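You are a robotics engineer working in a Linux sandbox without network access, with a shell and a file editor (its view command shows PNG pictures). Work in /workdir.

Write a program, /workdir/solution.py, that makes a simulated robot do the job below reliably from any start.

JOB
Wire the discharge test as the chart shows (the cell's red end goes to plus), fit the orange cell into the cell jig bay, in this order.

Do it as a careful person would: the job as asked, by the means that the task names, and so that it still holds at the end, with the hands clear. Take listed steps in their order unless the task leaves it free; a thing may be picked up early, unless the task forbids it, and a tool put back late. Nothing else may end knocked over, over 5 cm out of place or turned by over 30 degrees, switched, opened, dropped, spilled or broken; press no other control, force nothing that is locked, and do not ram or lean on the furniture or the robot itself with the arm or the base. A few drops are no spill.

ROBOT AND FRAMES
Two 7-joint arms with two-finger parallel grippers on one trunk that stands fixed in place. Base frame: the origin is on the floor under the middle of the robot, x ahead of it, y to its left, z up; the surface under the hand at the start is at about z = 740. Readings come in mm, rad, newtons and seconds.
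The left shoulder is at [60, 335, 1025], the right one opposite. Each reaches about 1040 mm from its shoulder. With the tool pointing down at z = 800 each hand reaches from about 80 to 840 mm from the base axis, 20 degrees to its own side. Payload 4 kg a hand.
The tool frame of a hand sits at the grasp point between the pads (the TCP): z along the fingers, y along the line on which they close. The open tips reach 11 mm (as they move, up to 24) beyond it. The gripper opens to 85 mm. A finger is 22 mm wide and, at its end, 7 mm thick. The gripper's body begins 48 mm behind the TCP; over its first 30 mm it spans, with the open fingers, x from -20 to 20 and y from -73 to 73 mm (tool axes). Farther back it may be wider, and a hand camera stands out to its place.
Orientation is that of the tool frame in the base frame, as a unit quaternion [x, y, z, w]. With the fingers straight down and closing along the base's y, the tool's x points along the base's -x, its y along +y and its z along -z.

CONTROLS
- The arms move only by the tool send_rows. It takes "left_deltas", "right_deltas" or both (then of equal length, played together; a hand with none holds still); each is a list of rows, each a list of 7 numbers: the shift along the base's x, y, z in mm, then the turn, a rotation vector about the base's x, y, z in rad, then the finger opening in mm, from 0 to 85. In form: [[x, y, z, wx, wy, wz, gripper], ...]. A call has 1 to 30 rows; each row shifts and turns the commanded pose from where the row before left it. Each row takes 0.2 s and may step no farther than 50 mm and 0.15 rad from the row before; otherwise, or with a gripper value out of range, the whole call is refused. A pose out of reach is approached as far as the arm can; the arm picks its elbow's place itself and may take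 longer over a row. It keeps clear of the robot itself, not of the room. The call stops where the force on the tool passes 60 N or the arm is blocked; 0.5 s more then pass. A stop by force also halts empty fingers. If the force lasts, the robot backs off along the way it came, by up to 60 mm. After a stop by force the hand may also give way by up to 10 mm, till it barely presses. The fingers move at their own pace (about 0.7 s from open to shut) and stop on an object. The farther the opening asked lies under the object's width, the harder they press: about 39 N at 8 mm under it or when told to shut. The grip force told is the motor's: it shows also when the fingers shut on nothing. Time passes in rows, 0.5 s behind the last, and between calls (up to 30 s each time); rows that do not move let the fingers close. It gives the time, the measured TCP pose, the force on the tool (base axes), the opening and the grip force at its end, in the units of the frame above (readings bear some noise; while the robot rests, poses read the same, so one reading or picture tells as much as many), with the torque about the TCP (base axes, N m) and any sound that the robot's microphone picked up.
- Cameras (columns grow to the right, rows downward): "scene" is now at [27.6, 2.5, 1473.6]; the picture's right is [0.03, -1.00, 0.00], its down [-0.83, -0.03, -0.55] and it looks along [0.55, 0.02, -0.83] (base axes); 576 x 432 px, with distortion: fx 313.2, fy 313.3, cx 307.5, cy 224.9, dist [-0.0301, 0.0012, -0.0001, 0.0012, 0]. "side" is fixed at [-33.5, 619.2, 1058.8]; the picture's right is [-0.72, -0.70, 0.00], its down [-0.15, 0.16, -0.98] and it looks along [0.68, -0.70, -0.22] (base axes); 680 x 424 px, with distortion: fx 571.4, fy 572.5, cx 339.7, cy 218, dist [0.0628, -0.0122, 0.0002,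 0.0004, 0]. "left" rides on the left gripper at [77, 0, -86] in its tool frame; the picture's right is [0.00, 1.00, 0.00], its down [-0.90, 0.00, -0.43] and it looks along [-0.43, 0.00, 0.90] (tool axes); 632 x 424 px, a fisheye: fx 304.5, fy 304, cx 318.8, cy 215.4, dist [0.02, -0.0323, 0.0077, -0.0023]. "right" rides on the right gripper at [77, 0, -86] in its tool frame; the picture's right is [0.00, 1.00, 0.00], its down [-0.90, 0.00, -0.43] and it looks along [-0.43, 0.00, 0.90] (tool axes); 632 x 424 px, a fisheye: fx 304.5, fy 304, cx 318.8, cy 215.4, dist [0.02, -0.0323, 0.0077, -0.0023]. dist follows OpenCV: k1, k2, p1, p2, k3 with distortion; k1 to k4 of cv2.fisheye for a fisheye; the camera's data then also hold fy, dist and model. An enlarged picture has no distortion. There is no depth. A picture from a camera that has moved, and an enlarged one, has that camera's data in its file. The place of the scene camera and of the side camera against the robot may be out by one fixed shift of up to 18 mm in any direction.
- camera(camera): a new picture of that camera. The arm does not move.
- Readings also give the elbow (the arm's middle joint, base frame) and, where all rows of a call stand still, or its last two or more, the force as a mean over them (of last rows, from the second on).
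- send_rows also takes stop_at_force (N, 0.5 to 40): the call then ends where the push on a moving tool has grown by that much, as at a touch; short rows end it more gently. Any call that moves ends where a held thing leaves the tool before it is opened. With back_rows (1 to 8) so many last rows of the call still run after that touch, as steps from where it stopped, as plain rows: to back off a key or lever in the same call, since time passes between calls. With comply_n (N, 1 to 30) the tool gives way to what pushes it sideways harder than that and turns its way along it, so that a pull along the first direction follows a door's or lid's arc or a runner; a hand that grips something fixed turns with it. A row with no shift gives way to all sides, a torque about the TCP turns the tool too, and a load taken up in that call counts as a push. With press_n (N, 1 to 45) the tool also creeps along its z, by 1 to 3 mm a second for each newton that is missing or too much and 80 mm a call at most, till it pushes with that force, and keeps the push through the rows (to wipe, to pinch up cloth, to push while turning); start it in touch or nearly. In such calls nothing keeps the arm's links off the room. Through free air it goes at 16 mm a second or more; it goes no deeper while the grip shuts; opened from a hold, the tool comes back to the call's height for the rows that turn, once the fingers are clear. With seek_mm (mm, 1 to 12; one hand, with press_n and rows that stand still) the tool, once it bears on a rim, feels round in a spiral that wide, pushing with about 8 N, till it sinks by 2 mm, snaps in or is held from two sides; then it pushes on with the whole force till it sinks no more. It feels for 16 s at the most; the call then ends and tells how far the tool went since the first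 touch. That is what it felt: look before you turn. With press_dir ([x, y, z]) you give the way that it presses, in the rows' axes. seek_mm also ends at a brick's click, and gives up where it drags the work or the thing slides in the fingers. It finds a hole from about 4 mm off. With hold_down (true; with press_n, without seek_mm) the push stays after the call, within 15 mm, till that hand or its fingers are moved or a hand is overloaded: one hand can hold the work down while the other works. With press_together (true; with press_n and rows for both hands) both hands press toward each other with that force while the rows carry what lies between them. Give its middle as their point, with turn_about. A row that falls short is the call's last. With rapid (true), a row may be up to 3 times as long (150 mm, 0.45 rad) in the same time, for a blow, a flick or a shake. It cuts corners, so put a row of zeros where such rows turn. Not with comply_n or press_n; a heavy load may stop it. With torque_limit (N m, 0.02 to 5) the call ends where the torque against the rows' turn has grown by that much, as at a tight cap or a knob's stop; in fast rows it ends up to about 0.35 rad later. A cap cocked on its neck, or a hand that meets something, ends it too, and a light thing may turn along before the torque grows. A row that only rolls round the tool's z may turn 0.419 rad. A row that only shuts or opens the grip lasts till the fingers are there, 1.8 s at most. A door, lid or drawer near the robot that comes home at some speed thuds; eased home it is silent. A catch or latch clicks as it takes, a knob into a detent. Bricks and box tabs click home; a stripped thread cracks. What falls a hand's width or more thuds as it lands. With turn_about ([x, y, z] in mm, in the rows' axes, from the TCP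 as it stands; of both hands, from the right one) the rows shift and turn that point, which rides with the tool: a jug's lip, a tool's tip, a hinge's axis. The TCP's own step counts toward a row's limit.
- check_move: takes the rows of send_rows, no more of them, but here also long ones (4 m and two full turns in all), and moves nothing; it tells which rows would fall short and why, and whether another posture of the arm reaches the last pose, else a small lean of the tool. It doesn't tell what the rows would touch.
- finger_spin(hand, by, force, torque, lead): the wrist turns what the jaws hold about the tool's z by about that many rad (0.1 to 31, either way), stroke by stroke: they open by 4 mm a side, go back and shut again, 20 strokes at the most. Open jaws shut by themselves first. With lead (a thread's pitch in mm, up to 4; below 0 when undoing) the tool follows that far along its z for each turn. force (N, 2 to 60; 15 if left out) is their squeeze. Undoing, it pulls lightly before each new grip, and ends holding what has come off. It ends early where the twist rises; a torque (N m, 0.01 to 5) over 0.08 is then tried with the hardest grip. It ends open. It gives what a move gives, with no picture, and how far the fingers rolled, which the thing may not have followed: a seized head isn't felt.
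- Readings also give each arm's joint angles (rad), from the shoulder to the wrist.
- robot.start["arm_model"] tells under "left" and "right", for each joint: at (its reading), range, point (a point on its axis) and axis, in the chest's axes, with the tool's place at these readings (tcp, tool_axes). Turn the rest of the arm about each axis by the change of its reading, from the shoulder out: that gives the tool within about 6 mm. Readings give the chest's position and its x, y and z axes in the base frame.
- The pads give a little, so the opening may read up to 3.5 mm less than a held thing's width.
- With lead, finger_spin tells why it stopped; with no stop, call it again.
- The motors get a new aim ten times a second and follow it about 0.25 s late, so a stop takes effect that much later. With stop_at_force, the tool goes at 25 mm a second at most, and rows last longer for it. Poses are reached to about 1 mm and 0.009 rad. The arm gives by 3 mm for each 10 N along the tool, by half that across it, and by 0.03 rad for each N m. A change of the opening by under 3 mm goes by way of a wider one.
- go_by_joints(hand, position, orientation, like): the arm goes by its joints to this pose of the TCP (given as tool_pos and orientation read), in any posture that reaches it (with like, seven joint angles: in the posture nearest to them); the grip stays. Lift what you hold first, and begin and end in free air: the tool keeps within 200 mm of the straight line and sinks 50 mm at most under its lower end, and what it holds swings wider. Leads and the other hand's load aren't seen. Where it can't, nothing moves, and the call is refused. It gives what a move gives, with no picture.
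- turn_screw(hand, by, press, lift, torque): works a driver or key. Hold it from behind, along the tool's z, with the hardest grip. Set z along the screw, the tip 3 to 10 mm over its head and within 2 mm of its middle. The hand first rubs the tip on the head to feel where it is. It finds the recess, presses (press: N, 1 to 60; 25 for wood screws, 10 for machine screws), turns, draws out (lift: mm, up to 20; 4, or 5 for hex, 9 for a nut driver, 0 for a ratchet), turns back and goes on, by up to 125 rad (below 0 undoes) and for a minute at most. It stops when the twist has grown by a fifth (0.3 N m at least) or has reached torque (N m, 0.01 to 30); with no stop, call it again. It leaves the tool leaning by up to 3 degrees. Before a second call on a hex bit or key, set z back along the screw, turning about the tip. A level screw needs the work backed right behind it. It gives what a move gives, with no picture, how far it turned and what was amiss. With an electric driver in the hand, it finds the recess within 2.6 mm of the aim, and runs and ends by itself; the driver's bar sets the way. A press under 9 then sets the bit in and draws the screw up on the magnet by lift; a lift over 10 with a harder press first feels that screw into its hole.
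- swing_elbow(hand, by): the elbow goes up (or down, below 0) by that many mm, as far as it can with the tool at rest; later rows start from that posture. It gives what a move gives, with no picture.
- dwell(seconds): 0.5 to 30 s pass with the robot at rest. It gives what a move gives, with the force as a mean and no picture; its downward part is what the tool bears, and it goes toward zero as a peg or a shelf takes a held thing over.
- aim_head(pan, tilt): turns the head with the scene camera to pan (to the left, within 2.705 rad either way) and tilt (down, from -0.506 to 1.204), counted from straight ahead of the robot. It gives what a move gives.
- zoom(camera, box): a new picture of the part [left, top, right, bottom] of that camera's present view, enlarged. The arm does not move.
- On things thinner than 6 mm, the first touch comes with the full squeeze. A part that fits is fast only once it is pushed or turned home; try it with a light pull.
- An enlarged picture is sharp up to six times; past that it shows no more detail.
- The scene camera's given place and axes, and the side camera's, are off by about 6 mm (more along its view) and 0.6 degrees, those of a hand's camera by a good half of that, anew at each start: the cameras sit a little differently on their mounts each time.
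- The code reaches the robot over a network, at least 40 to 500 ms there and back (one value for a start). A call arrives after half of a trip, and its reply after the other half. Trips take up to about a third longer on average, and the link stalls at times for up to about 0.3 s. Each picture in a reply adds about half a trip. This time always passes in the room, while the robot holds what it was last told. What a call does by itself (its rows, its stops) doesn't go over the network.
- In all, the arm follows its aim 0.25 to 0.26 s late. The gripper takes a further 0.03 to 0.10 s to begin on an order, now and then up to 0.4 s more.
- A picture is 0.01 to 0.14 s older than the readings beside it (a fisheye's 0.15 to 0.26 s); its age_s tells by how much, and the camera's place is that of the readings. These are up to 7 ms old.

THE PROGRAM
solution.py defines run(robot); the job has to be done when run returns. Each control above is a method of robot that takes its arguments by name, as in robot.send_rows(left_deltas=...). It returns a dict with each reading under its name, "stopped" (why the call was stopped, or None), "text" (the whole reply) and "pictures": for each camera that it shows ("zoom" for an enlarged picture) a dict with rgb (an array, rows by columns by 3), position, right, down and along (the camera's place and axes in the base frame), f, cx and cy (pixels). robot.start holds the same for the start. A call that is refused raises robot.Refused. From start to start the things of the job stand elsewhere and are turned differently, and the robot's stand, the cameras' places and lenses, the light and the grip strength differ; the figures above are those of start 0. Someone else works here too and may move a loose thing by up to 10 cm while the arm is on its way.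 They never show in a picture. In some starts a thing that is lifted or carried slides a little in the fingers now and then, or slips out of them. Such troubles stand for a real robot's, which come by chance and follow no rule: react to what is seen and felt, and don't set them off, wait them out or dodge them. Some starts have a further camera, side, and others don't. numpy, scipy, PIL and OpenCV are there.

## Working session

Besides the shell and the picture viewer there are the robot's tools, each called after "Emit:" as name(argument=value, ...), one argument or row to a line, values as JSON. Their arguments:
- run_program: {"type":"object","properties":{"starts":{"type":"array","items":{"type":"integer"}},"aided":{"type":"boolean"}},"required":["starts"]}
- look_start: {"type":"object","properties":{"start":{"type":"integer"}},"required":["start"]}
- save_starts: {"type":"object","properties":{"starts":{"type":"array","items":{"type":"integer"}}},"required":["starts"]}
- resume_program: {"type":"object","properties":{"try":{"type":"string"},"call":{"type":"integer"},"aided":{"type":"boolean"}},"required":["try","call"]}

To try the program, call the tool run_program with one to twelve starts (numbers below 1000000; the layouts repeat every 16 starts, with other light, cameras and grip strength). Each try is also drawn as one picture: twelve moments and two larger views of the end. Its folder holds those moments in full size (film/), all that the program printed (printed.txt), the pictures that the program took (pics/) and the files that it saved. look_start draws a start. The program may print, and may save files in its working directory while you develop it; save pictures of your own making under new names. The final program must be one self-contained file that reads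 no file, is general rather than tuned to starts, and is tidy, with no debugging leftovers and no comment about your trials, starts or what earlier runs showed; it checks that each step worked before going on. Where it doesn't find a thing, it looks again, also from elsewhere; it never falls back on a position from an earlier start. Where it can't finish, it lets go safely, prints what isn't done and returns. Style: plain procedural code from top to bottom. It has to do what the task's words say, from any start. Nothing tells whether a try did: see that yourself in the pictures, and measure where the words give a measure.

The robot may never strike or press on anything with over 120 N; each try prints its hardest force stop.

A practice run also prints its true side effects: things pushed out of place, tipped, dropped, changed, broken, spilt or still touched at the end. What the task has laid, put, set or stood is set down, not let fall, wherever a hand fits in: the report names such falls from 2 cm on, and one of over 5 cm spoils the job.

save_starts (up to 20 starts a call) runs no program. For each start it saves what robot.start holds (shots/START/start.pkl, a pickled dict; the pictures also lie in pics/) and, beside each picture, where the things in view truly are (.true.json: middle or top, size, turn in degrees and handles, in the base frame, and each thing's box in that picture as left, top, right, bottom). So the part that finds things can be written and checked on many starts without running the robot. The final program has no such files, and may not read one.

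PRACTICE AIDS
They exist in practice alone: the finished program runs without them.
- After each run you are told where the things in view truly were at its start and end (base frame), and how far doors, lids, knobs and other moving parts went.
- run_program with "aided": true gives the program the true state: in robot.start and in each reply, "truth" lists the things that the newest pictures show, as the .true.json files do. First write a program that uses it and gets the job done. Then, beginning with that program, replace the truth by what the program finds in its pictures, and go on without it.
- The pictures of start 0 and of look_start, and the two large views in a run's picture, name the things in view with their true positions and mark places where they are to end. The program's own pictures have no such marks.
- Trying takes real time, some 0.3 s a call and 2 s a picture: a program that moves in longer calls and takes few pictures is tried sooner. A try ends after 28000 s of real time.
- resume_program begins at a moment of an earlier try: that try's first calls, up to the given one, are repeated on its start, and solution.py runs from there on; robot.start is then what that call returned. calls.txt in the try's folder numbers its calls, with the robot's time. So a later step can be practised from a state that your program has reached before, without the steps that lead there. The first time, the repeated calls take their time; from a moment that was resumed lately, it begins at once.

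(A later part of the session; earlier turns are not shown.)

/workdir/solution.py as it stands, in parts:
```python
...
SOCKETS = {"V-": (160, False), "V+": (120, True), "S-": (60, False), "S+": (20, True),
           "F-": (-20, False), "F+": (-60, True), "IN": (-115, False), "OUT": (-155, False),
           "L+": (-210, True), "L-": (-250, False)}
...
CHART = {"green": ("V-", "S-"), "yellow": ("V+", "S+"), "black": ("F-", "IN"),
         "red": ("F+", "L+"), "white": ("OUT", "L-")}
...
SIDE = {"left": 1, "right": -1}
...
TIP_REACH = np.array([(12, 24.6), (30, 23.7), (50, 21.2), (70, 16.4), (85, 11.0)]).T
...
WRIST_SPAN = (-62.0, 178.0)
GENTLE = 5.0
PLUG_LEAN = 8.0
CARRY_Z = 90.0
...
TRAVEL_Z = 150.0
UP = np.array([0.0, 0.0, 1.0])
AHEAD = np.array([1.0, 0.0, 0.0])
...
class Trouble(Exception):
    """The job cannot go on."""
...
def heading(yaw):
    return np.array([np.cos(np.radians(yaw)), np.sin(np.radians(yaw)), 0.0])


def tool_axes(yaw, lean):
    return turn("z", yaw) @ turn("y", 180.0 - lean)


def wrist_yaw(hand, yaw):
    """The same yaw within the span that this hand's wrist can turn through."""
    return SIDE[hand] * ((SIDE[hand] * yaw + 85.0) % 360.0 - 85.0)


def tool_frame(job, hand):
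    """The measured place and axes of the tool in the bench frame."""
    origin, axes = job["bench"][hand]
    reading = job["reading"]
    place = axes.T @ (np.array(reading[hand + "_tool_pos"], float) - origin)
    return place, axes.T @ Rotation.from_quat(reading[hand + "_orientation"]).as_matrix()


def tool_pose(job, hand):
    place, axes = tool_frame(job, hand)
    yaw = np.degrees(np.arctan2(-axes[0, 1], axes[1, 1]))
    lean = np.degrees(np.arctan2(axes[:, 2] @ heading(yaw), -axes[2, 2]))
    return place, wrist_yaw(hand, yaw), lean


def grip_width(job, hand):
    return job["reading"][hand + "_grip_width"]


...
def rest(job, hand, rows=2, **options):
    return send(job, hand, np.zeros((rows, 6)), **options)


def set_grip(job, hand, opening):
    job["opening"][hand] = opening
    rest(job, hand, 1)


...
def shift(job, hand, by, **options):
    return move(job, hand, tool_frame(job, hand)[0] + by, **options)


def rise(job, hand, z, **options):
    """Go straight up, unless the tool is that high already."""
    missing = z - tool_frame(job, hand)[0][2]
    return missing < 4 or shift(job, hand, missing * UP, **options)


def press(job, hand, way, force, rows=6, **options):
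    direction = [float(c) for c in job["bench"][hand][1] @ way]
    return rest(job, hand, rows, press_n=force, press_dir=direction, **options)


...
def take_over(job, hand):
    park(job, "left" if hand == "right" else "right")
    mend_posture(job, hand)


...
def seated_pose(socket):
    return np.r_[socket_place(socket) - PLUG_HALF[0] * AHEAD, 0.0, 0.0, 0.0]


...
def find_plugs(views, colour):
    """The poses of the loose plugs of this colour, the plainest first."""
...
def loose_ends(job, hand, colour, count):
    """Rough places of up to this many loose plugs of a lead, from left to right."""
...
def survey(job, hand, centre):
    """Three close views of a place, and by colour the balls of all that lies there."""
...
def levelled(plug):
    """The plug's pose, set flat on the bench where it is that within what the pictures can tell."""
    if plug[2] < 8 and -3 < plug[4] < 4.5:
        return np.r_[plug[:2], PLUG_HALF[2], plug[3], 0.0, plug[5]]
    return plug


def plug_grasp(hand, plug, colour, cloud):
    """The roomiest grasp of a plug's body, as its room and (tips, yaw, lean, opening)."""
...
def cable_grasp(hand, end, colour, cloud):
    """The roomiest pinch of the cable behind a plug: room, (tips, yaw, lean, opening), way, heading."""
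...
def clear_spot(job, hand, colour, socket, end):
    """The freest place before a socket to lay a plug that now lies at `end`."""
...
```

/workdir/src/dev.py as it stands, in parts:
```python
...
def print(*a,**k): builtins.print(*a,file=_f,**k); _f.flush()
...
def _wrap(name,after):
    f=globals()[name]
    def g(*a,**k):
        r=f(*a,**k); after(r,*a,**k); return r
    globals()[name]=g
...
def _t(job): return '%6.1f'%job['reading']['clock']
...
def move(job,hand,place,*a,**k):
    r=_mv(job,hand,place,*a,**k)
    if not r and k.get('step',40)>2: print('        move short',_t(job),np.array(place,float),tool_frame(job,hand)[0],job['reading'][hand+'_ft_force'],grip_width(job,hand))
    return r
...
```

```bash
cd /workdir && cat src/80_cell.py src/90_run.py src/dev.py mk.sh lg2.py
```

```text
# ---------------------------------------------------------------- the cell

def sight_cell(view, tone, z):
    """Where the cell's middle appears on the level z, and the heading of its red end; or None."""
    warm, green, light = tones(view, tone)
    millimetre = view["f"] / (view["place"][2] - z)
    orange = (warm > 1.1) & (green > -0.3) & (green < 0.19 * warm) & (light > -0.7)
    red = (warm > 1.1) & (green <= -0.3)
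    solid = morph(morph(orange | red, cv2.MORPH_CLOSE, 6 * millimetre), cv2.MORPH_OPEN, 8 * millimetre)
    patches, count = ndimage.label(solid)
    spots = at_height(view, pixel_grid(view), z)[..., :2].astype(np.float32)
    for patch in (patches == k for k in range(1, count + 1)):
        middle, sides, angle = cv2.minAreaRect(spots[patch])
        if (0.85 < max(sides) / CELL_LENGTH < 1.6 and 2.4 < max(sides) / (min(sides) + 0.1) < 4.2
                and orange[patch].mean() > 0.55 and red[patch].mean() > 0.04):
            angle += 90 * (sides[1] > sides[0])
            toward_red = (spots[patch & red].mean(0) - middle) @ heading(angle)[:2]
            return np.r_[middle, z], angle + 180 * (toward_red < 0)
    return None


def crossing(views, spots):
    """The point nearest to the lines from each view's camera through its spot."""
    lines = [spot - view["place"] for view, spot in zip(views, spots)]
    across = [np.eye(3) - np.outer(line, line) / (line @ line) for line in lines]
    return np.linalg.solve(sum(across), sum(a @ spot for a, spot in zip(across, spots)))


def place_cell(views, tone, z):
    """The middle and heading of a cell whose outline would appear as it does in these views."""
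    sightings = [sight_cell(view, tone, z) for view in views]
    if not all(sightings):
        return None
    way = sum(heading(angle) for _, angle in sightings)
    toward_red = np.degrees(np.arctan2(way[1], way[0]))
    shape = np.array([turn("z", toward_red) @ turn("x", angle) @ [end * CELL_LENGTH / 2, CELL_RADIUS, 0]
                      for end in (-1, 1) for angle in range(0, 360, 15)])
    middle = seen = crossing(views, [spot for spot, _ in sightings])
    for _ in range(3):
        outlines = [at_height(view, project(view, middle + shape), z)[:, :2] for view in views]
        expected = [np.r_[cv2.minAreaRect(points.astype(np.float32))[0], z] for points in outlines]
        middle = middle + seen - crossing(views, expected)
    middle[2] = max(middle[2], CELL_RADIUS + 2)
    return middle, toward_red, views


def measure_cell(job, hand, rough):
    """The cell's middle and heading, with the two close views that show it; or None."""
    views = [look_down(job, hand, [min(rough[0] - 10, -3), rough[1] + y, 256], rough, 85, job["wired"])
             for y in (55, -55)]
    return place_cell(views, job["tone"][hand], rough[2])


def find_cell(job, hand):
    for x, y in [(-110, 230), (-30, 130), (-150, 60), (-110, -130), (-170, 280), (-30, -60)]:
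        view = look_from(job, hand, np.array([x, y, 320.0]), 0.0, 0.0, [x + 20, y, 0], 200)
        sighting = sight_cell(view, job["tone"][hand], CELL_RADIUS + 3)
        cell = sighting and measure_cell(job, hand, sighting[0])
        if cell:
            return cell
    raise Trouble("the orange cell was not found")


def plus_heading(job, hand):
    """The heading from the bay's middle to the red plus sign beside it."""
    for x in (-3, -40):
        view = look_from(job, hand, np.array([x, 0.0, 270.0]), 0.0, 0.0, BAY, 85)
        warm, green, _ = tones(view, job["tone"][hand])
        red = ((warm > 1.1) & (green < -0.3)).astype(np.float32)
        patch = np.array(list(itertools.product(range(-9, 10), range(-9, 10), [BOXES[1][2] - BAY[2]])))
        shares = {yaw: sample(red, project(view, BAY + 60 * heading(yaw) + patch)).mean() for yaw in (90, -90)}
        if max(shares.values()) > 0.03 > min(shares.values()):
            return max(shares, key=shares.get)
    raise Trouble("the bay's plus sign was not found")


def cell_grasp(job, hand, middle, toward_red, views):
    """A grasp of the cell by its two ends, leaning clear of the instruments where they are near."""
    yaw = toward_red - 90 if within_wrist(hand, toward_red - 90) else toward_red + 90
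    balls = fixed_points(views, middle, job["wired"])
    balls = balls[balls[:, 2] > middle[2] + CELL_RADIUS]
    options = []
    for lean in (0.0, -12.0, 12.0, -24.0, 24.0):
        grasp = middle + (3.5 + abs(lean) / 7) * UP, yaw, lean, 85.0
        options.append((min(hand_room(balls, *grasp[:3], 50.0), 15.0) - abs(lean) / 10, grasp))
    return max(options, key=lambda option: option[0])[1]


def holds_cell(job, hand):
    return abs(grip_width(job, hand) - CELL_LENGTH) < 3


def carry_cell(job, hand, middle, toward_red, views, plus):
    """Take the cell to the bay and lower it in, with its red end toward plus; tell whether it got there."""
    take(job, hand, *cell_grasp(job, hand, middle, toward_red, views))
    if not holds_cell(job, hand):
        let_go(job, hand, 85.0)
        return False
    origin, axes = tool_frame(job, hand)
    _, yaw, lean = tool_pose(job, hand)
    final = wrist_yaw(hand, yaw + plus - toward_red)
    home = BAY - tool_axes(final, 0.0) @ ((middle - origin) @ axes * [1, 0, 1])
    high = max(origin[2] + 25, home[2] + 30)
    low = high if origin[2] > 60 else 82.0
    front = min(origin[0], -75.0) if origin[2] < 60 else origin[0]
    for pose in [(origin - axes[:, 2] * (low - origin[2]), yaw, lean), ([front, origin[1], low], yaw, lean),
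                 ([front, origin[1] / 2, high], final, 0.0), ([front, home[1], high], final, 0.0),
                 ([*home[:2], high], final, 0.0)]:
        move(job, hand, *pose, step=15.0)
        if not holds_cell(job, hand):
            let_go(job, hand, 85.0)
            return False
    move(job, hand, home + 16 * UP, final, 0.0, step=4.0, within=0.4, stop_at_force=GENTLE)
    move(job, hand, home - UP, final, 0.0, step=2.0, stop_at_force=GENTLE)
    if holds_cell(job, hand) and tool_frame(job, hand)[0][2] > home[2] + 4:
        press(job, hand, -UP, 8, rows=3, seek_mm=5)
    let_go(job, hand, 80.0)
    return True


def press_cell(job, hand):
    """Press lightly on the cell with shut fingers; tell whether it lies on the bay's floor."""
    job["opening"][hand] = 0.0
    top = BAY + (CELL_RADIUS + TIP_REACH[1, 0] - 1) * UP
    move(job, hand, top + 25 * UP, 0.0, 0.0, still=3)
    move(job, hand, top - 5 * UP, step=2.0, stop_at_force=8.0)
    height = tool_frame(job, hand)[0][2] - top[2]
    rise(job, hand, TRAVEL_Z)
    return abs(height) < 2.5


def cell_in_bay(cell, plus):
    return (np.abs(cell[0] - BAY) < [4.0, 4.0, 9.0]).all() and heading(cell[1]) @ heading(plus) > 0.99


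def fit_cell(job):
    hand = "left"
    take_over(job, hand)
    plus = plus_heading(job, hand)
    cell = find_cell(job, hand)
    for _ in range(6):
        lowered = carry_cell(job, hand, *cell, plus)
        cell = (lowered and measure_cell(job, hand, BAY)) or find_cell(job, hand)
        if cell_in_bay(cell, plus):
            flat = press_cell(job, hand)
            cell = measure_cell(job, hand, BAY) or find_cell(job, hand)
            if flat and cell_in_bay(cell, plus):
                job["cell fitted"] = True
                return
        mend_posture(job, hand)
    raise Trouble("the cell would not settle in the bay")


# ---------------------------------------------------------------- the job

def run(robot):
    job = new_job(robot)
    try:
        find_instruments(job)
        for hand in ("right", "left"):
            calibrate(job, hand)
        wire_all(job)
        fit_cell(job)
        wire_all(job)
    except (Trouble, robot.Refused) as trouble:
        print(f"Stopping: {trouble}")
    for hand in HANDS:
        park(job, hand)
    for colour, sockets in CHART.items():
        for socket in set(sockets) - job["wired"]:
            print(f"Not done: the {colour} lead is not seated in {socket}.")
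    if not job["cell fitted"]:
        print("Not done: the cell is not fitted into the bay.")

import pickle, builtins, time
np.set_printoptions(precision=1,suppress=True,linewidth=170)
_f=open('out.txt','w')
def print(*a,**k): builtins.print(*a,file=_f,**k); _f.flush()
def truth(job,hand,name,r=None):
    r=r or job['robot'].camera(camera='scene')
    o,A=job['bench'][hand]; by=np.degrees(np.arctan2(A[1,0],A[0,0]))
    return [(A.T@(np.array(t['centre'])-o),(t['yaw']+90-by+180)%360-180,t['tilt']) for t in r['truth'] if t['name']==name]
_fb=fit_bench
def fit_bench(s,f,b):
    r=_fb(s,f,b); print('bench',np.round(r[0][0],2).tolist(),round(np.degrees(np.arctan2(r[0][1][1,0],r[0][1][0,0])),2),'mount',r[1][:3],np.degrees(r[1][3:]),'miss %.2f'%r[2],[len(x[1]) for x in s]); return r

_send=send
def send(job,hand,steps,**o):
    r=_send(job,hand,steps,**o); t=job['reading']['text']
    ex=[l[:110] for l in t.split('\n') if (l.startswith('heard') and l.strip()!='heard: snap') or 'out of reach' in l or (l.startswith('stopped') and 'as was asked' not in l)]
    if ex: print('      *',job['reading']['clock'],hand,tool_frame(job,hand)[0],ex)
    return r
_mp=mend_posture
def mend_posture(job,h):
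    a=job['reading'][h+'_joint angles']; t=job['reading']['clock']; _mp(job,h)
    if job['reading']['clock']>t: print('posture',h,np.array(a),np.array(job['reading'][h+'_joint angles']),t,job['reading']['clock'],job['reading']['stopped'])
DATA=[]
def _slim(v): return {k:x for k,x in v.items() if k not in('depths','hidden')}
def _wrap(name,after):
    f=globals()[name]
    def g(*a,**k):
        r=f(*a,**k); after(r,*a,**k); return r
    globals()[name]=g
_last={}
def _t(job): return '%6.1f'%job['reading']['clock']
_wrap('look_down',lambda r,job,h,*a:_last.update(v=r,job=job))
def _a(r,job,h,c): print(_t(job),c,'gaps',{k:g and float(g) for k,g in r.items()}); DATA.append(('inspect',job['reading']['clock'],h,c,_slim(_last['v']),job['tone'][h]))
_wrap('inspect_sockets',_a)
def _a(r,job,h,c,n): print(_t(job),'  ends',r); DATA.append(('ends',job['reading']['clock'],h,c,_slim(_last['v']),job['tone'][h],set(job['wired'])))
_wrap('loose_ends',_a)
_wrap('survey',lambda r,job,h,c:DATA.append(('survey',job['reading']['clock'],h,c,[_slim(v) for v in r[0]],job['tone'][h],set(job['wired']))))
_wrap('plug_grasp',lambda r,h,p,c,cl:print('         plug',p,'room %.1f'%r[0],r[1] and r[1][3]))
_wrap('cable_grasp',lambda r,h,p,c,cl:print('         pinch %.1f'%r[0],r[1] and r[1][0],'way %.0f toward %.0f'%r[2:]))
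_wrap('clear_spot',lambda r,job,*a:print(_t(job),'  spot',r))
_wrap('take',lambda r,job,h,tips,*a:print(_t(job),'  took',r,tool_frame(job,h)[0]+tool_frame(job,h)[1][:,2]*24.5-tips))
_wrap('push_home',lambda r,job,h,home:print(_t(job),'  pushed',r,tool_frame(job,h)[0]-home,grip_width(job,h)))
for _n in('plug_in','move_end','reseat'): _wrap(_n,lambda r,job,*a,_n=_n:print(_t(job),' ',_n,r))
_mv=move
def move(job,hand,place,*a,**k):
    r=_mv(job,hand,place,*a,**k)
    if not r and k.get('step',40)>2: print('        move short',_t(job),np.array(place,float),tool_frame(job,hand)[0],job['reading'][hand+'_ft_force'],grip_width(job,hand))
    return r
_send2=send
def send(job,hand,steps,**o):
    r=_send2(job,hand,steps,**o); return r
if 'run' in globals():
    _run=run
    def run(robot):
        try: _run(robot)
        finally: pickle.dump(DATA,open('data.pkl','wb'))
_wrap('measure_cell',lambda r,job,*a:print(_t(job),'cell',r and r[:2]))
_wrap('carry_cell',lambda r,job,*a:print(_t(job),'carried',r))
_wrap('press_cell',lambda r,job,*a:print(_t(job),'pressed',r))
_wrap('plus_heading',lambda r,job,*a:print(_t(job),'plus',r))
#!/bin/bash
cat src/[0-9]*.py src/dev.py $@ > solution.py
python3 -m py_compile solution.py
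import sys,re
# one line per attempt
for name in sys.argv[1].split(','):
    t0=float(sys.argv[2]) if len(sys.argv)>2 else 0; t1=float(sys.argv[3]) if len(sys.argv)>3 else 1e9
    out=[];T=0
    for l in open(f'/workdir/runs/{name}/out.txt'):
        l=re.sub(r'np.float64|array|[()\[\]{}\',]','',l); l=re.sub(r' +',' ',l).strip(); l=re.sub(r'(\d)\. ',r'\1 ',l+' ').strip()
        if l.startswith('posture') or 'out of reach' in l: continue
        m=re.match(r'([\d.]+) (\w+) gaps (.*)',l)
        if m:
            T=float(m[1]); g=m[3].replace('None','-').replace(': ','=')
            if t0<=T<=t1: out.append(f'\n{T:.0f} {g}')
            continue
        if not t0<=T<=t1: continue
        l=re.sub(r'^[\d.]+ ','',l)
        if l.startswith('ends'):
            if l.strip()=='ends': out.append('NOENDS')
            continue
        m=re.match(r'plug (\S+) (\S+) (\S+) (\S+) (\S+) (\S+) room (\S+)',l)
        if m: v=[float(x) for x in m.groups()]; l='P(%.0f,%.0f,%.0f y%.0f p%.0f r%.0f) %.1f'%tuple(v)
        m=re.match(r'pinch (\S+) (\S+) (\S+) (\S+) way (\S+) toward (\S+)',l)
        if m: v=[float(x) for x in m.groups()]; l='C %.1f(%.0f,%.0f,%.0f w%.0f t%.0f)'%tuple(v)
        m=re.match(r'took (\S+) (\S+) (\S+) (\S+)',l)
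        if m: l='w='+m[1]+(' +%s'%m[4] if float(m[4])>2.5 else '')
        l=re.sub(r'pushed True.*','IN',l); l=l.replace('plug_in True','').replace('move_end True','laid').replace('reseat None','RESEAT')
        m=re.match(r'\* \S+ \w+ (\S+) (\S+) (\S+) (.*)',l)
        if m: l='*'+re.sub(r'stopped in row \d+ \w+ hand: ','',m[4])[:26]
        m=re.match(r'move short \S+ (.*)',l)
        if m: v=[float(x) for x in m[1].split()]; l='short(%.0f,%.0f,%.0f>%.0f,%.0f,%.0f)'%tuple(v[3:6]+v[:3])
        out.append(l)
    s=' '.join(out)
    # merge bare inspections
    s=re.sub(r'\n\d+ (\S+=[\d.-]+ \S+=[\d.-]+) (?=\n)',r'|\1',s)
    print('==',name,s)
```

```bash
cd /workdir && cat src/30_camera.py src/40_survey.py; ls runs | tail -30; python3 lg2.py 010_start17,010_start18 | cut -c1-260
```

```text
# ---------------------------------------------------------------- pictures

def remount(place, axes, mount):
    """A camera's pose, put right by the shift and turn found for its mount."""
    return place + axes @ mount[:3], axes @ Rotation.from_rotvec(mount[3:]).as_matrix()


def as_view(picture, bench, mount):
    origin, bench_axes = bench
    given = (np.array(picture["position"], float),
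             np.array([picture["right"], picture["down"], picture["along"]], float).T)
    place, axes = remount(*given, mount)
    return {"rgb": picture["rgb"], "f": picture["f"], "given": given,
            "centre": np.array([picture["cx"], picture["cy"]]),
            "place": bench_axes.T @ (place - origin), "axes": bench_axes.T @ axes}


def project(view, points):
    local = (np.asarray(points) - view["place"]) @ view["axes"]
    return view["centre"] + view["f"] * local[..., :2] / np.maximum(local[..., 2:], 1.0)


def rays(view, pixels):
    flat = (np.asarray(pixels, float) - view["centre"]) / view["f"]
    return np.concatenate([flat, np.ones_like(flat[..., :1])], -1) @ view["axes"].T


def at_height(view, pixels, z):
    """Where the rays of these pixels cross the level z."""
    ray = rays(view, pixels)
    return view["place"] + ray * ((z - view["place"][2]) / np.minimum(ray[..., 2], -1e-3))[..., None]


def sample(image, pixels, outside=0.0):
    return ndimage.map_coordinates(image, [pixels[..., 1], pixels[..., 0]], order=1, cval=outside)


def look(job, hand, target, radius):
    """An enlarged picture from the hand's camera of what lies within radius of the target."""
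    lens = job["robot"].start["pictures"][hand]
    place, axes = tool_frame(job, hand)
    local = (target - place - axes @ CAMERA_IN_TOOL) @ axes @ CAMERA_AXES
    flat = local[:2] / local[2] + np.array([[-1], [1]]) * radius / local[2]
    rim = np.array([flat[0], flat[1], [flat[0, 0], flat[1, 1]], [flat[1, 0], flat[0, 1]]])
    slope = np.linalg.norm(rim, axis=1, keepdims=True) + 1e-9
    pixels = [lens["cx"], lens["cy"]] + lens["f"] * rim * np.arctan(slope) / slope
    size = np.array(lens["rgb"].shape[1::-1])
    low = np.clip(pixels.min(0), 0, size - 40)
    high = np.clip(pixels.max(0), low + 40, size)
    reply = job["robot"].zoom(camera=hand, box=[int(c) for c in (*low, *high)])
    return as_view(reply["pictures"]["zoom"], job["bench"][hand], job["mount"][hand])


def look_from(job, hand, camera_place, yaw, lean, target, radius):
    place = camera_place - tool_axes(yaw, lean) @ CAMERA_IN_TOOL
    rise(job, hand, min(place[2], TRAVEL_Z))
    job["opening"][hand] = 85.0
    move(job, hand, place, yaw, lean, still=3)
    return look(job, hand, np.array(target, float), radius)

# ---------------------------------------------------------------- finding the instruments

def socket_place(name):
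    return np.array([0.0, SOCKETS[name][0], SOCKET_Z])


def ring_blobs(view):
    """The middles of the dark or red ellipses that have a socket's size, and which are red."""
    rgb = cv2.GaussianBlur(view["rgb"].astype(np.float32), (0, 0), 0.8)
    kernel = np.ones((int(view["f"] * 0.14) | 1,) * 2, np.uint8)
    dark = rgb[..., 1] < 0.6 * cv2.morphologyEx(rgb[..., 1], cv2.MORPH_CLOSE, kernel)
    outlines, family = cv2.findContours(dark.astype(np.uint8), cv2.RETR_CCOMP, cv2.CHAIN_APPROX_NONE)
    middles, red = [], []
    for k, outline in enumerate(outlines):
        if family[0, k, 3] >= 0 or len(outline) < 16:
            continue
        middle, (short, long), _ = cv2.fitEllipse(outline)
        if not short > 3 or abs(cv2.contourArea(outline) / (np.pi / 4 * short * long) - 1) > 0.06:
            continue
        depth = (at_height(view, middle, SOCKET_Z) - view["place"]) @ view["axes"][:, 2]
        if not 0.7 < long * depth / view["f"] / SOCKET_RING < 1.6:
            continue
        inside = (outline[:, 0] - middle) * 0.65 + middle
        middles.append(middle)
        red.append(np.median(sample(rgb[..., 0], inside) / (sample(rgb[..., 1], inside) + 8)) > 1.6)
    return np.array(middles).reshape(-1, 2), np.array(red, bool)


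def match_sockets(view):
    """Lay the row of sockets over the picture's rings: pixels by name, and the row's frame."""
    pixels, red = ring_blobs(view)
    spots = at_height(view, pixels, SOCKET_Z)[:, :2]
    names = list(SOCKETS)
    model = np.array([SOCKETS[n][0] for n in names], float)
    same_colour = red[None] == np.array([SOCKETS[n][1] for n in names])[:, None]
    best = (0, {}, None)
    for i, j in itertools.permutations(range(len(spots)), 2):
        span = spots[i] - spots[j]
        if span[1] < abs(span[0]):
            continue
        for a, b in itertools.combinations(range(len(names)), 2):
            scale = np.linalg.norm(span) / (model[a] - model[b])
            if not (same_colour[a, i] and same_colour[b, j] and 0.9 < scale < 1.1):
                continue
            left = span / (model[a] - model[b])
            row = spots[i] + np.outer(model - model[a], left)
            gaps = np.where(same_colour, spatial.distance.cdist(row, spots), np.inf)
            score = np.maximum(1 - (gaps.min(1) / 6) ** 2, 0).sum()
            if score > best[0]:
                seen = {n: pixels[g.argmin()] for n, g in zip(names, gaps) if g.min() < 6}
                frame = spots[i] - model[a] * left, np.degrees(np.arctan2(-left[0], left[1]))
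                best = (score, seen, frame)
    return best[1:]


def find_instruments(job):
    """Set a first bench frame from a far picture of the sockets."""
    for hand in HANDS:
        mend_posture(job, hand)
    for hand, x, y, z in [("right", 230, 0, 260), ("right", 280, -120, 240), ("left", 300, 120, 240),
                          ("right", 150, 0, 280), ("left", 200, 280, 280)]:
        take_over(job, hand)
        view = look_from(job, hand, np.array([x, y, z]), 0.0, 28.0, [x + 300, y, SOCKET_Z], 360)
        seen, frame = match_sockets(view)
        if len(seen) >= 7:
            bench = np.array([*frame[0], BENCH_HEIGHT]), turn("z", frame[1])
            job["bench"] = {h: bench for h in HANDS}
            return
    raise Trouble("the instruments' sockets were not found")


def sight_fingers(job, hand):
    """A view of the shut fingers, their mark's place in the base frame, and the pixel that shows it."""
    job["opening"][hand] = 0.0
    move(job, hand, [-110.0, SIDE[hand] * 60.0, TRAVEL_Z + 20], 0.0, 0.0, still=4)
    place, axes = tool_frame(job, hand)
    view = look(job, hand, place + axes @ (FINGER_MARK - 9 * UP), 30)
    across, along = np.meshgrid(np.arange(-120, 121) / 5, np.arange(-140, 61) / 5)
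    plane = FINGER_MARK + np.stack([0 * across, across, along], -1)
    shades = np.log(sample(view["rgb"].mean(-1), project(view, place + plane @ axes.T), 100.0) + 5)
    shape = (np.abs(across) < np.where(along < -8.8, 12.0, 5.7)) & (along < 0)
    scores = cv2.matchTemplate(-shades.astype(np.float32), shape[35:-35, 35:-35].astype(np.float32),
                               cv2.TM_CCOEFF_NORMED)
    row, column = np.unravel_index(scores.argmax(), scores.shape)
    pixel = project(view, place + axes @ (FINGER_MARK + np.array([0, column - 35, row - 35]) / 5))
    origin, bench_axes = job["bench"][hand]
    return view, origin + bench_axes @ (place + axes @ FINGER_MARK), pixel


def fit_bench(sightings, fingers, bench):
    """Fit the bench frame and the camera's mount to the fingers and to sockets seen from several poses."""
    def misses(guess):
        axes = turn("z", guess[3])
        view, mark, pixel = fingers
        place, camera_axes = remount(*view["given"], guess[4:])
        parts = [guess[4:7] / 15, guess[7:] / 0.03,
                 (project({**view, "place": place, "axes": camera_axes}, mark) - pixel) * 300 / view["f"]]
        for view, seen in sightings:
            place, camera_axes = remount(*view["given"], guess[4:])
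            points = guess[:3] + np.array([socket_place(n) for n in seen]) @ axes.T
            pixels = project({**view, "place": place, "axes": camera_axes}, points)
            parts.append((pixels - np.array(list(seen.values()))).ravel())
        return np.concatenate(parts)

    yaw = np.degrees(np.arctan2(bench[1][1, 0], bench[1][0, 0]))
    fit = optimize.least_squares(misses, np.r_[bench[0], yaw, np.zeros(6)], loss="soft_l1",
                                 f_scale=0.5, x_scale=np.r_[np.ones(7), np.full(3, 0.005)])
    return (fit.x[:3], turn("z", fit.x[3])), fit.x[4:], np.percentile(np.abs(fit.fun[6:]), 80)


def bench_colour(job, hand):
    y = WORK_Y[hand]
    view = look_from(job, hand, [-110.0, y, 310.0], 0.0, 0.0, [-125, y, 0], 200)
    spots = np.array(list(itertools.product(range(-220, -20, 5), range(y - 150, y + 150, 5), [0])))
    return np.array([np.nanmedian(sample(plane.astype(float), project(view, spots), np.nan))
                     for plane in view["rgb"].transpose(2, 0, 1)])


def calibrate(job, hand):
    """Measure the bench frame for this hand, and how its camera really sits."""
    take_over(job, hand)
    target = np.array([0.0, WORK_Y[hand], SOCKET_Z])
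    fingers = sight_fingers(job, hand)
    sightings = []
    for extra in (0.0, 40.0):
        for yaw, lean, slope, distance in [(-45, 25, 38, 215), (-25, 45, 28, 210), (0, 0, 55, 235),
                                           (0, 48, 24, 215), (25, 10, 48, 225), (45, 30, 35, 215)]:
            yaw *= SIDE[hand]
            way = heading(yaw) * np.cos(np.radians(slope)) - UP * np.sin(np.radians(slope))
            view = look_from(job, hand, target - way * (distance + extra), yaw, lean, target, 130)
            seen, frame = match_sockets(view)
            if len(seen) >= 4 and np.linalg.norm(frame[0]) < 30:
                sightings.append((view, seen))
        if len(sightings) >= 5:
            bench, mount, miss = fit_bench(sightings, fingers, job["bench"][hand])
            if miss < 1.5:
                job["bench"][hand], job["mount"][hand] = bench, mount
                job["tone"][hand] = bench_colour(job, hand)
                return
    raise Trouble(f"the {hand} camera could not be set against the sockets")


def new_job(robot):
    return {"robot": robot, "reading": robot.start,
            "bench": {h: (BENCH_HEIGHT * UP, np.eye(3)) for h in HANDS},
            "mount": {h: np.zeros(6) for h in HANDS},
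            "opening": {h: 85.0 for h in HANDS},
            "tone": {},
            "wired": set(), "cell fitted": False}

002_start0
003_start0
004_start0
005_start0
006_start1
007_start1
007_start2
007_start8
008_start1
008_start10
008_start12
008_start2
008_start3
008_start4
008_start5
008_start6
008_start7
008_start9
009_start12
009_start3
009_start5
009_start9
010_start17
010_start18
010_start19
010_start21
010_start22
010_start23
== 010_start17 bench 499.8 38.35 738.86 0.03 mount 0.7 3.3 -9 -0.1 0.3 0.2 miss 0.48 6 9 6 5 6 bench 499.83 37.57 740.48 -0.05 mount 0.2 2 -0.9 -0.1 -0.2 -0.1 miss 0.26 6 8 6 5 6 
76 V-=- S-=- P(-88,126,6 y-11 p0 r1) 2.0 w=12.0 IN  
123 V-=- S-=0.0 P(-69,165,6 y42 p0 r-2) 2.0 w=12.1 IN  |V-=1.0 S-=1.5
170 V+=- S+=- P(-127,63,6 y28 p0 r-5) -inf C 2.9(-158,46,-0 w38 t28) spot -72 120 6 w=2.8 laid 
224 V+=- S+=- P(-106,31,6 y-53 p0 r2) 2.0 w=12.3 IN  
271 V+=- S+=0.5 P(-72,122,9 y43 p-7 r8) 2.0 w=12.1 IN  |V+=1.5 S+=1.0
324 F-=- IN=- P(-84,-91,6 y1 p0 r3) 2.0 w=12.0 IN  
370 F-=- IN=1.0 P(-58,-32,6 y32 p0 r-4) 2.0 w=12.0 IN  |F-=2.5 IN=1.0
420 F+=- L+=- P(-162,-151,6 y-17 p0 r2) 2.0 w=11.9 IN  
472 F+=- L+=0.5 P(-108,-98,6 y62 p0 r-4) -7.2 C 2.8(-126,-133,0 w39 t60) spot -72 -60 6 w=2.8 laid 
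527 F+=- L+=0.5 P(-97,-50,7 y49 p-4 r-5) -inf C 1.9(-121,-78,5 w39 t47) spot -72 -60 6 w=2.7 laid *heard: thud 
580 F+=- L+=1.0 P(-94,-66,7 y38 p-5 r-5) 2.0 w=11.8 IN  |F+=1.0 L+=0.5
629 OUT=- L-=- P(-76,-215,6 y-11 p0 r-3) -3.3 C 2.8(-116,-208,-1 w41 t-14) spot -72 -143 6 w=3.0 laid 
684 OUT=- L-=- P(-72,-142,6 y2 p-6 r-2) 2.0 w=12.0 IN  
733 OUT=0.5 L-=- P(-85,-249,6 y-48 p0 r2) 2.0 w=12.0 IN  |OUT=1.0 L-=0.5|V-=0.5 S-=1.0|V+=3.0 S+=1.5
794 F-=4.0 IN=2.5 w=12.2 *it sank and bears again or pushed False -3.2 0.2 2 12.2 *heard: pop RESEAT 
825 F-=- IN=1.0 P(-61,-14,6 y36 p0 r-2) 2.0 w=12.1 IN  |F-=2.5 IN=1.5|F+=1.0 L+=1.0|OUT=0.5 L-=0.5|V-=0.0 S-=0.5|V+=2.5 S+=1.5|F-=0.5 IN=0.5|F+=0.5 L+=0.5
893 OUT=1.0 L-=0.5 plus 90 cell -25.7 245.3 12.5 -164.63143920898438 w=69.8 carried True cell 39.3 0.1 77.4 90.88527703285217 pressed True cell 39.3 0.1 77.3 90.71796751022339 |V-=0.5 S-=0.5|V+=3.0 S+=1.5|F-=0.0 IN=0.0|F+=1.0 L+=1.0
970 OUT=0.5 L-=0.5
== 010_start18 bench 599.96 37.29 739.65 0.02 mount -2.9 -5.2 2.1 0 0.4 0.3 miss 0.40 6 7 6 6 4 6 bench 600.62 38.24 740.37 0.18 mount -2.4 0.8 -8.6 -0.1 0.3 0.4 miss 0.31 7 8 6 6 5 6 
82 V-=- S-=- P(-136,110,6 y-10 p0 r2) -1.5 C 2.2(-208,120,-1 w73 t-4) spot -72 6 6 w=3.3 laid 
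154 V-=- S-=- P(-73,5,6 y1 p0 r4) 2.0 w=11.9 IN  
214 V-=- S-=1.0 P(-89,160,6 y48 p0 r-2) 2.0 w=12.1 IN  |V-=0.5 S-=0.5
276 V+=- S+=- P(-58,92,6 y-13 p0 r-4) 2.0 w=11.8 IN  
331 V+=2.0 S+=- P(-54,37,6 y-34 p0 r7) -1.4 C -8.2(-151,88,-1 w113 t-41) w=11.9 IN  |V+=2.0 S+=1.0
398 F-=- IN=- P(-98,-80,6 y19 p0 r5) 2.0 w=11.9 *it sank and bears again or IN  
457 F-=- IN=1.0 P(-104,-19,6 y47 p0 r-2) 2.0 w=12.0 IN  |F-=2.0 IN=1.5
517 F+=- L+=- P(-77,-120,6 y-31 p0 r-1) -12.3 C 1.6(-163,-66,1 w99 t-20) spot -72 -66 6 w=2.5 laid 
585 F+=- L+=- P(-102,-163,6 y-51 p0 r-1) 2.0 w=12.0 IN  
646 F+=- L+=1.0 P(-102,-88,11 y80 p-12 r26) -inf C 2.3(-110,-127,15 w45 t81) spot -72 -66 6 w=2.7 laid *heard: thud short(-121,-59,259>-117,-66,250) 
726 F+=- L+=1.5 P(-74,-62,6 y-26 p0 r-0) 2.0 w=12.0 IN  |F+=1.0 L+=1.0
785 OUT=- L-=- P(-153,-217,6 y-16 p0 r-3) 2.0 w=12.0 IN  
844 OUT=1.5 L-=- P(-146,-272,6 y-79 p0 r-0) 2.0 w=12.2 *it sank and bears again or IN  |OUT=1.5 L-=1.5|V-=1.0 S-=0.5|V+=1.5 S+=0.5|F-=1.5 IN=1.0|F+=1.5 L+=1.5
936 OUT=1.5 L-=1.0 plus 90 cell -70.4 237.1 12.5 172.11732864379886 w=70.2 carried True cell 40.6 0.1 77.3 90.4426718200557 pressed True cell 40.2 0.1 77.6 89.9322319328785 |V-=1.0 S-=1.0|V+=2.0 S+=0.5|F-=2.0 IN=1.0|F+=1.0 L+=1.5
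1035 OUT=1.5 L-=1.5
```

View /workdir/start0/pics/000_scene.png

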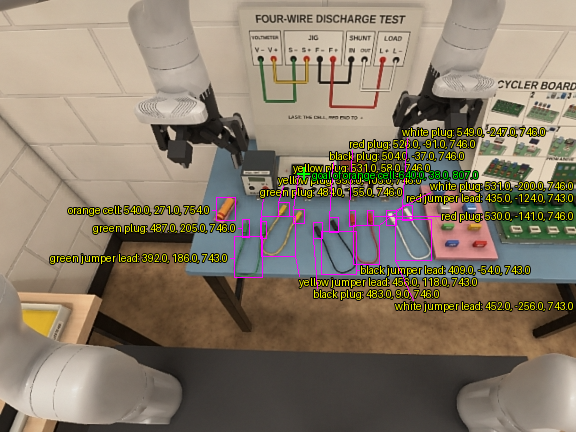

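```bash
cd /workdir && cp src/70_wiring.py /tmp/70_old.py && cat > src/70_wiring.py <<'EOF'


# ---------------------------------------------------------------- wiring

def take(job, hand, tips, yaw, lean, opening, entry=np.zeros(3)):
    """Come down, `entry` away from the grasp, close in and shut: the width held, or 0 where barred."""
    way = tool_axes(yaw, lean)[:, 2]
    place = tips - way * np.interp(opening, *TIP_REACH)
    low = place + entry
    job["opening"][hand] = opening
    rise(job, hand, TRAVEL_Z)
    if not all(move(job, hand, low - way * back, yaw, lean) for back in (TRAVEL_Z - low[2], 55)):
        return 0.0
    for point in [low, place + 5 * UP] if entry.any() else [place - 10 * way]:
        if not move(job, hand, point, yaw, lean, step=5.0, within=0.6, stop_at_force=GENTLE):
            return 0.0
    move(job, hand, place, yaw, lean, step=2.0, stop_at_force=GENTLE)
    if np.linalg.norm(tool_frame(job, hand)[0] - place) > 3.0:
        return 0.0
    set_grip(job, hand, 0.0)
    rest(job, hand, 1)
    return grip_width(job, hand)


def let_go(job, hand, opening):
    """Open the fingers and draw them up and away."""
    set_grip(job, hand, opening)
    place, axes = tool_frame(job, hand)
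    shift(job, hand, -axes[:, 2] * max(110.0 - place[2], 20.0), step=15.0)


def set_down(job, hand, z, opening):
    """Lower what the hand holds till the tool is at z or it touches, and let go."""
    shift(job, hand, (z - tool_frame(job, hand)[0][2]) * UP, step=5.0, stop_at_force=GENTLE)
    let_go(job, hand, opening)


def holds_plug(job, hand):
    return 10.8 < grip_width(job, hand) < 13.4


def push_home(job, hand, home):
    """Push the held plug ahead, feeling for the hole if need be; tell whether it went in."""
    for force, step in [(GENTLE, 2.0), (15.0, 1.5)]:
        move(job, hand, home + 10 * AHEAD, step=step, stop_at_force=force)
        if "snap" in job["reading"]["text"]:
            return True
    if holds_plug(job, hand) and tool_frame(job, hand)[0][0] < home[0] - 1.5:
        press(job, hand, AHEAD, 18, rows=3, seek_mm=6)
    return "snap" in job["reading"]["text"] or abs(tool_frame(job, hand)[0][0] - home[0]) < 1.5


def plug_in(job, hand, plug, grasp, entry, leaving, socket):
    """Carry a plug to its socket and seat it, or else put it back; tell whether it is seated."""
    take(job, hand, *grasp, entry)
    if not holds_plug(job, hand):
        let_go(job, hand, grasp[3])
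        return False
    origin, axes = tool_frame(job, hand)
    _, yaw, lean = tool_pose(job, hand)
    level = lean - plug[4]
    home = seated_pose(socket)[:3] - tool_axes(0.0, level) @ ((plug[:3] - origin) @ axes * [1, 0, 1])
    ready = home - 30 * AHEAD
    free = origin + leaving
    route = [(free, yaw, lean), ([*free[:2], CARRY_Z], yaw, lean),
             ([min(free[0], ready[0]), free[1], CARRY_Z], yaw, lean),
             ([*ready[:2], CARRY_Z], 0.0, level), (ready, 0.0, level)]
    for done, pose in enumerate(route):
        if not move(job, hand, *pose, step=5.0, stop_at_force=8.0) or not holds_plug(job, hand):
            break
    else:
        move(job, hand, ready, 0.0, level, within=0.5)
        if push_home(job, hand, home):
            let_go(job, hand, 21.0)
            return True
        done = len(route)
    if grip_width(job, hand) > 3:
        for pose in reversed(route[:done]):
            move(job, hand, *pose, step=15.0)
        set_down(job, hand, origin[2], grasp[3])
    else:
        let_go(job, hand, grasp[3])
    return False


def reseat(job, hand, socket, gap, pushed_before):
    """Push home a plug that stands out of its socket; lay it on the bench if pushing fails twice."""
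    plug = seated_pose(socket)[:3] - gap * AHEAD
    if take(job, hand, plug - 6 * AHEAD - 2 * UP, 0.0, PLUG_LEAN, 24.0) < 10:
        let_go(job, hand, 24.0)
    elif push_home(job, hand, tool_frame(job, hand)[0] + gap * AHEAD) or not pushed_before:
        let_go(job, hand, 21.0)
    else:
        shift(job, hand, -45 * AHEAD, step=5.0)
        set_down(job, hand, 29.0, 20.0)


def move_end(job, hand, grasp, way, toward, spot, facing):
    """Draw a plug out by its cable and lay it on the spot with this heading."""
    if not 0.4 < take(job, hand, *grasp) < 6.0:
        let_go(job, hand, 20.0)
        return False
    yaw = SIDE[hand] * np.clip(SIDE[hand] * wrist_yaw(hand, grasp[1] - toward + facing), *WRIST_SPAN)
    start = tool_frame(job, hand)[0]
    high = min(way + 80.0, 130.0)
    drawn = start - 25 * heading(toward)
    end = np.r_[spot[:2], 34.0] - way * heading(facing)
    beyond = end + (10 + way / 2) * heading(facing)
    for place, turned in [([*drawn[:2], start[2] + 45], grasp[1]), ([*drawn[:2], high], grasp[1]),
                          ([*beyond[:2], high], yaw), (end, yaw)]:
        move(job, hand, place, turned, 0.0, step=5.0, stop_at_force=GENTLE)
    held = grip_width(job, hand) > 0.4
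    set_down(job, hand, end[2], 30.0)
    return held


def work_on_end(job, hand, colour, end, socket, mishaps):
    """Plug a loose end in, or bring it into the clear first; tell whether that went well.

    After each mishap a grasp of the plug must be roomier, or the plug is moved by its cable.
    """
    views, cloud = survey(job, hand, end - 12 * AHEAD)
    plugs = [levelled(p) for p in find_plugs(views, colour) if np.linalg.norm(p[:3] - end) < 20]
    room, *grasp = plug_grasp(hand, plugs[0], colour, cloud) if plugs else [-np.inf]
    if room <= (-3.0, 1.0, np.inf)[mishaps % 3]:
        pinch_room, *pinch = cable_grasp(hand, plugs[0][:3] if plugs else end, colour, cloud)
        if pinch_room > min(room + 3.0, -2.0):
            return move_end(job, hand, *pinch, *clear_spot(job, hand, colour, socket, end))
    return room > -np.inf and plug_in(job, hand, plugs[0], *grasp, socket)


def wire_lead(job, colour):
    """Work on a lead till both its plugs are seen seated; tell whether they were so already."""
    nearer = "left" if SOCKETS[CHART[colour][0]][0] > 0 else "right"
    mishaps, pushed = 0, set()
    for attempt in range(11):
        take_over(job, nearer)
        gaps = inspect_sockets(job, nearer, colour)
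        free = [socket for socket in CHART[colour] if socket not in job["wired"]]
        if not free or attempt == 10:
            return attempt == 0
        proud = [socket for socket in free if gaps[socket] is not None]
        if proud:
            reseat(job, nearer, proud[0], gaps[proud[0]], proud[0] in pushed)
            pushed ^= {proud[0]}
            continue
        ends = loose_ends(job, nearer, colour, len(free))
        if not ends:
            return False
        # The end with the longer way goes first, as that draws the cable clear of the other.
        pairs = sorted(zip(ends, free), key=lambda pair: -abs(pair[0][1] - SOCKETS[pair[1]][0]))
        end, socket = pairs[attempt // 4 % len(pairs)]
        hand = nearer if abs(end[3]) < 55 else "left" if end[3] > 0 else "right"
        take_over(job, hand)
        mishaps = 0 if work_on_end(job, hand, colour, end[:3], socket, mishaps) else mishaps + 1


def wire_all(job):
    """Go over the leads till one whole round finds nothing left to do."""
    for _ in range(4):
        if all([wire_lead(job, colour) for colour in CHART]):
            return
    if len(job["wired"]) < len(SOCKETS):
        raise Trouble("not every plug could be seated")
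EOF
python3 - <<'EOF'
s=open('/workdir/src/dev.py').read()
s=s.replace("""_wrap('plug_grasp',lambda r,h,p,c,cl:print('         plug',p,'room %.1f'%r[0],r[1] and r[1][3]))""",
"""_wrap('plug_grasp',lambda r,h,p,c,cl:print('         plug',p,'room %.1f'%r[0],h[0]+('' if r[1] is None else ' o%.0f s%.0f d%.0f'%(r[1][3],np.hypot(*r[2][:2]),np.hypot(*r[3][:2])))))""")
s=s.replace("""_wrap('clear_spot',lambda r,job,*a:print(_t(job),'  spot',r))""","""_wrap('clear_spot',lambda r,job,*a:print(_t(job),'  spot %.0f,%.0f y%.0f'%(r[0][0],r[0][1],r[1])))""")
s+='''
CAP=1700
_ins=inspect_sockets
def inspect_sockets(job,*a):
    if job['reading']['clock']>CAP: raise Trouble('dev clock cap')
    return _ins(job,*a)
'''
open('/workdir/src/dev.py','w').write(s)
s=open('/workdir/lg2.py').read()
s=s.replace("""room (\\S+)',l)
        if m: v=[float(x) for x in m.groups()]; l='P(%.0f,%.0f,%.0f y%.0f p%.0f r%.0f) %.1f'%tuple(v)""","""room (\\S+) ?(.*)',l)
        if m: v=[float(x) for x in m.groups()[:7]]; l='P(%.0f,%.0f,%.0f y%.0f p%.0f r%.0f) %.1f'%tuple(v)+' '+m[8].replace(' o20','').replace(' s0','').replace(' d0','')""")
open('/workdir/lg2.py','w').write(s)
EOF
./mk.sh && python3 -m pyflakes solution.py 2>/dev/null | head; cat c11.py; ls /tmp/cl_*
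```

```text
from ds import *
import time
ims=[];n=0;t=time.time()
for f in sys.argv[1:]:
  for s,T,col,h,c,P,cloud in pickle.load(open(f,'rb')):
    if not P: continue
    n+=1; p=P[0]
    if not within_wrist(h,p[3]): h='left' if h=='right' else 'right'
    r,g,e,o=plug_grasp(h,p,col,cloud)
    if r<1.3: print(s,round(T),col,p,'%.1f'%r,g and (g[3],round(np.linalg.norm(e[:2])),round(np.linalg.norm(o[:2]))))
    if r<-1:
        im,Q=plan_picture({k:B for k,B in cloud.items() if k!='fixed'},c-20*AHEAD,70,2.2)
        for q in cloud['fixed'][cloud['fixed'][:,2]<40]: cv2.circle(im,Q(q),1,(255,0,255),-1)
        cv2.line(im,Q(along_plug(p,-15)),Q(along_plug(p,31)),(255,255,0),1)
        cv2.putText(im,'%s/%d %.1f'%(s,T,r),(3,15),0,.5,(0,0,0),1); ims.append(im)
print(n,len(ims),(time.time()-t)/n)
mont(ims,'v/a.png',6,1)
/tmp/cl_010_17.pkl
/tmp/cl_010_21.pkl
```

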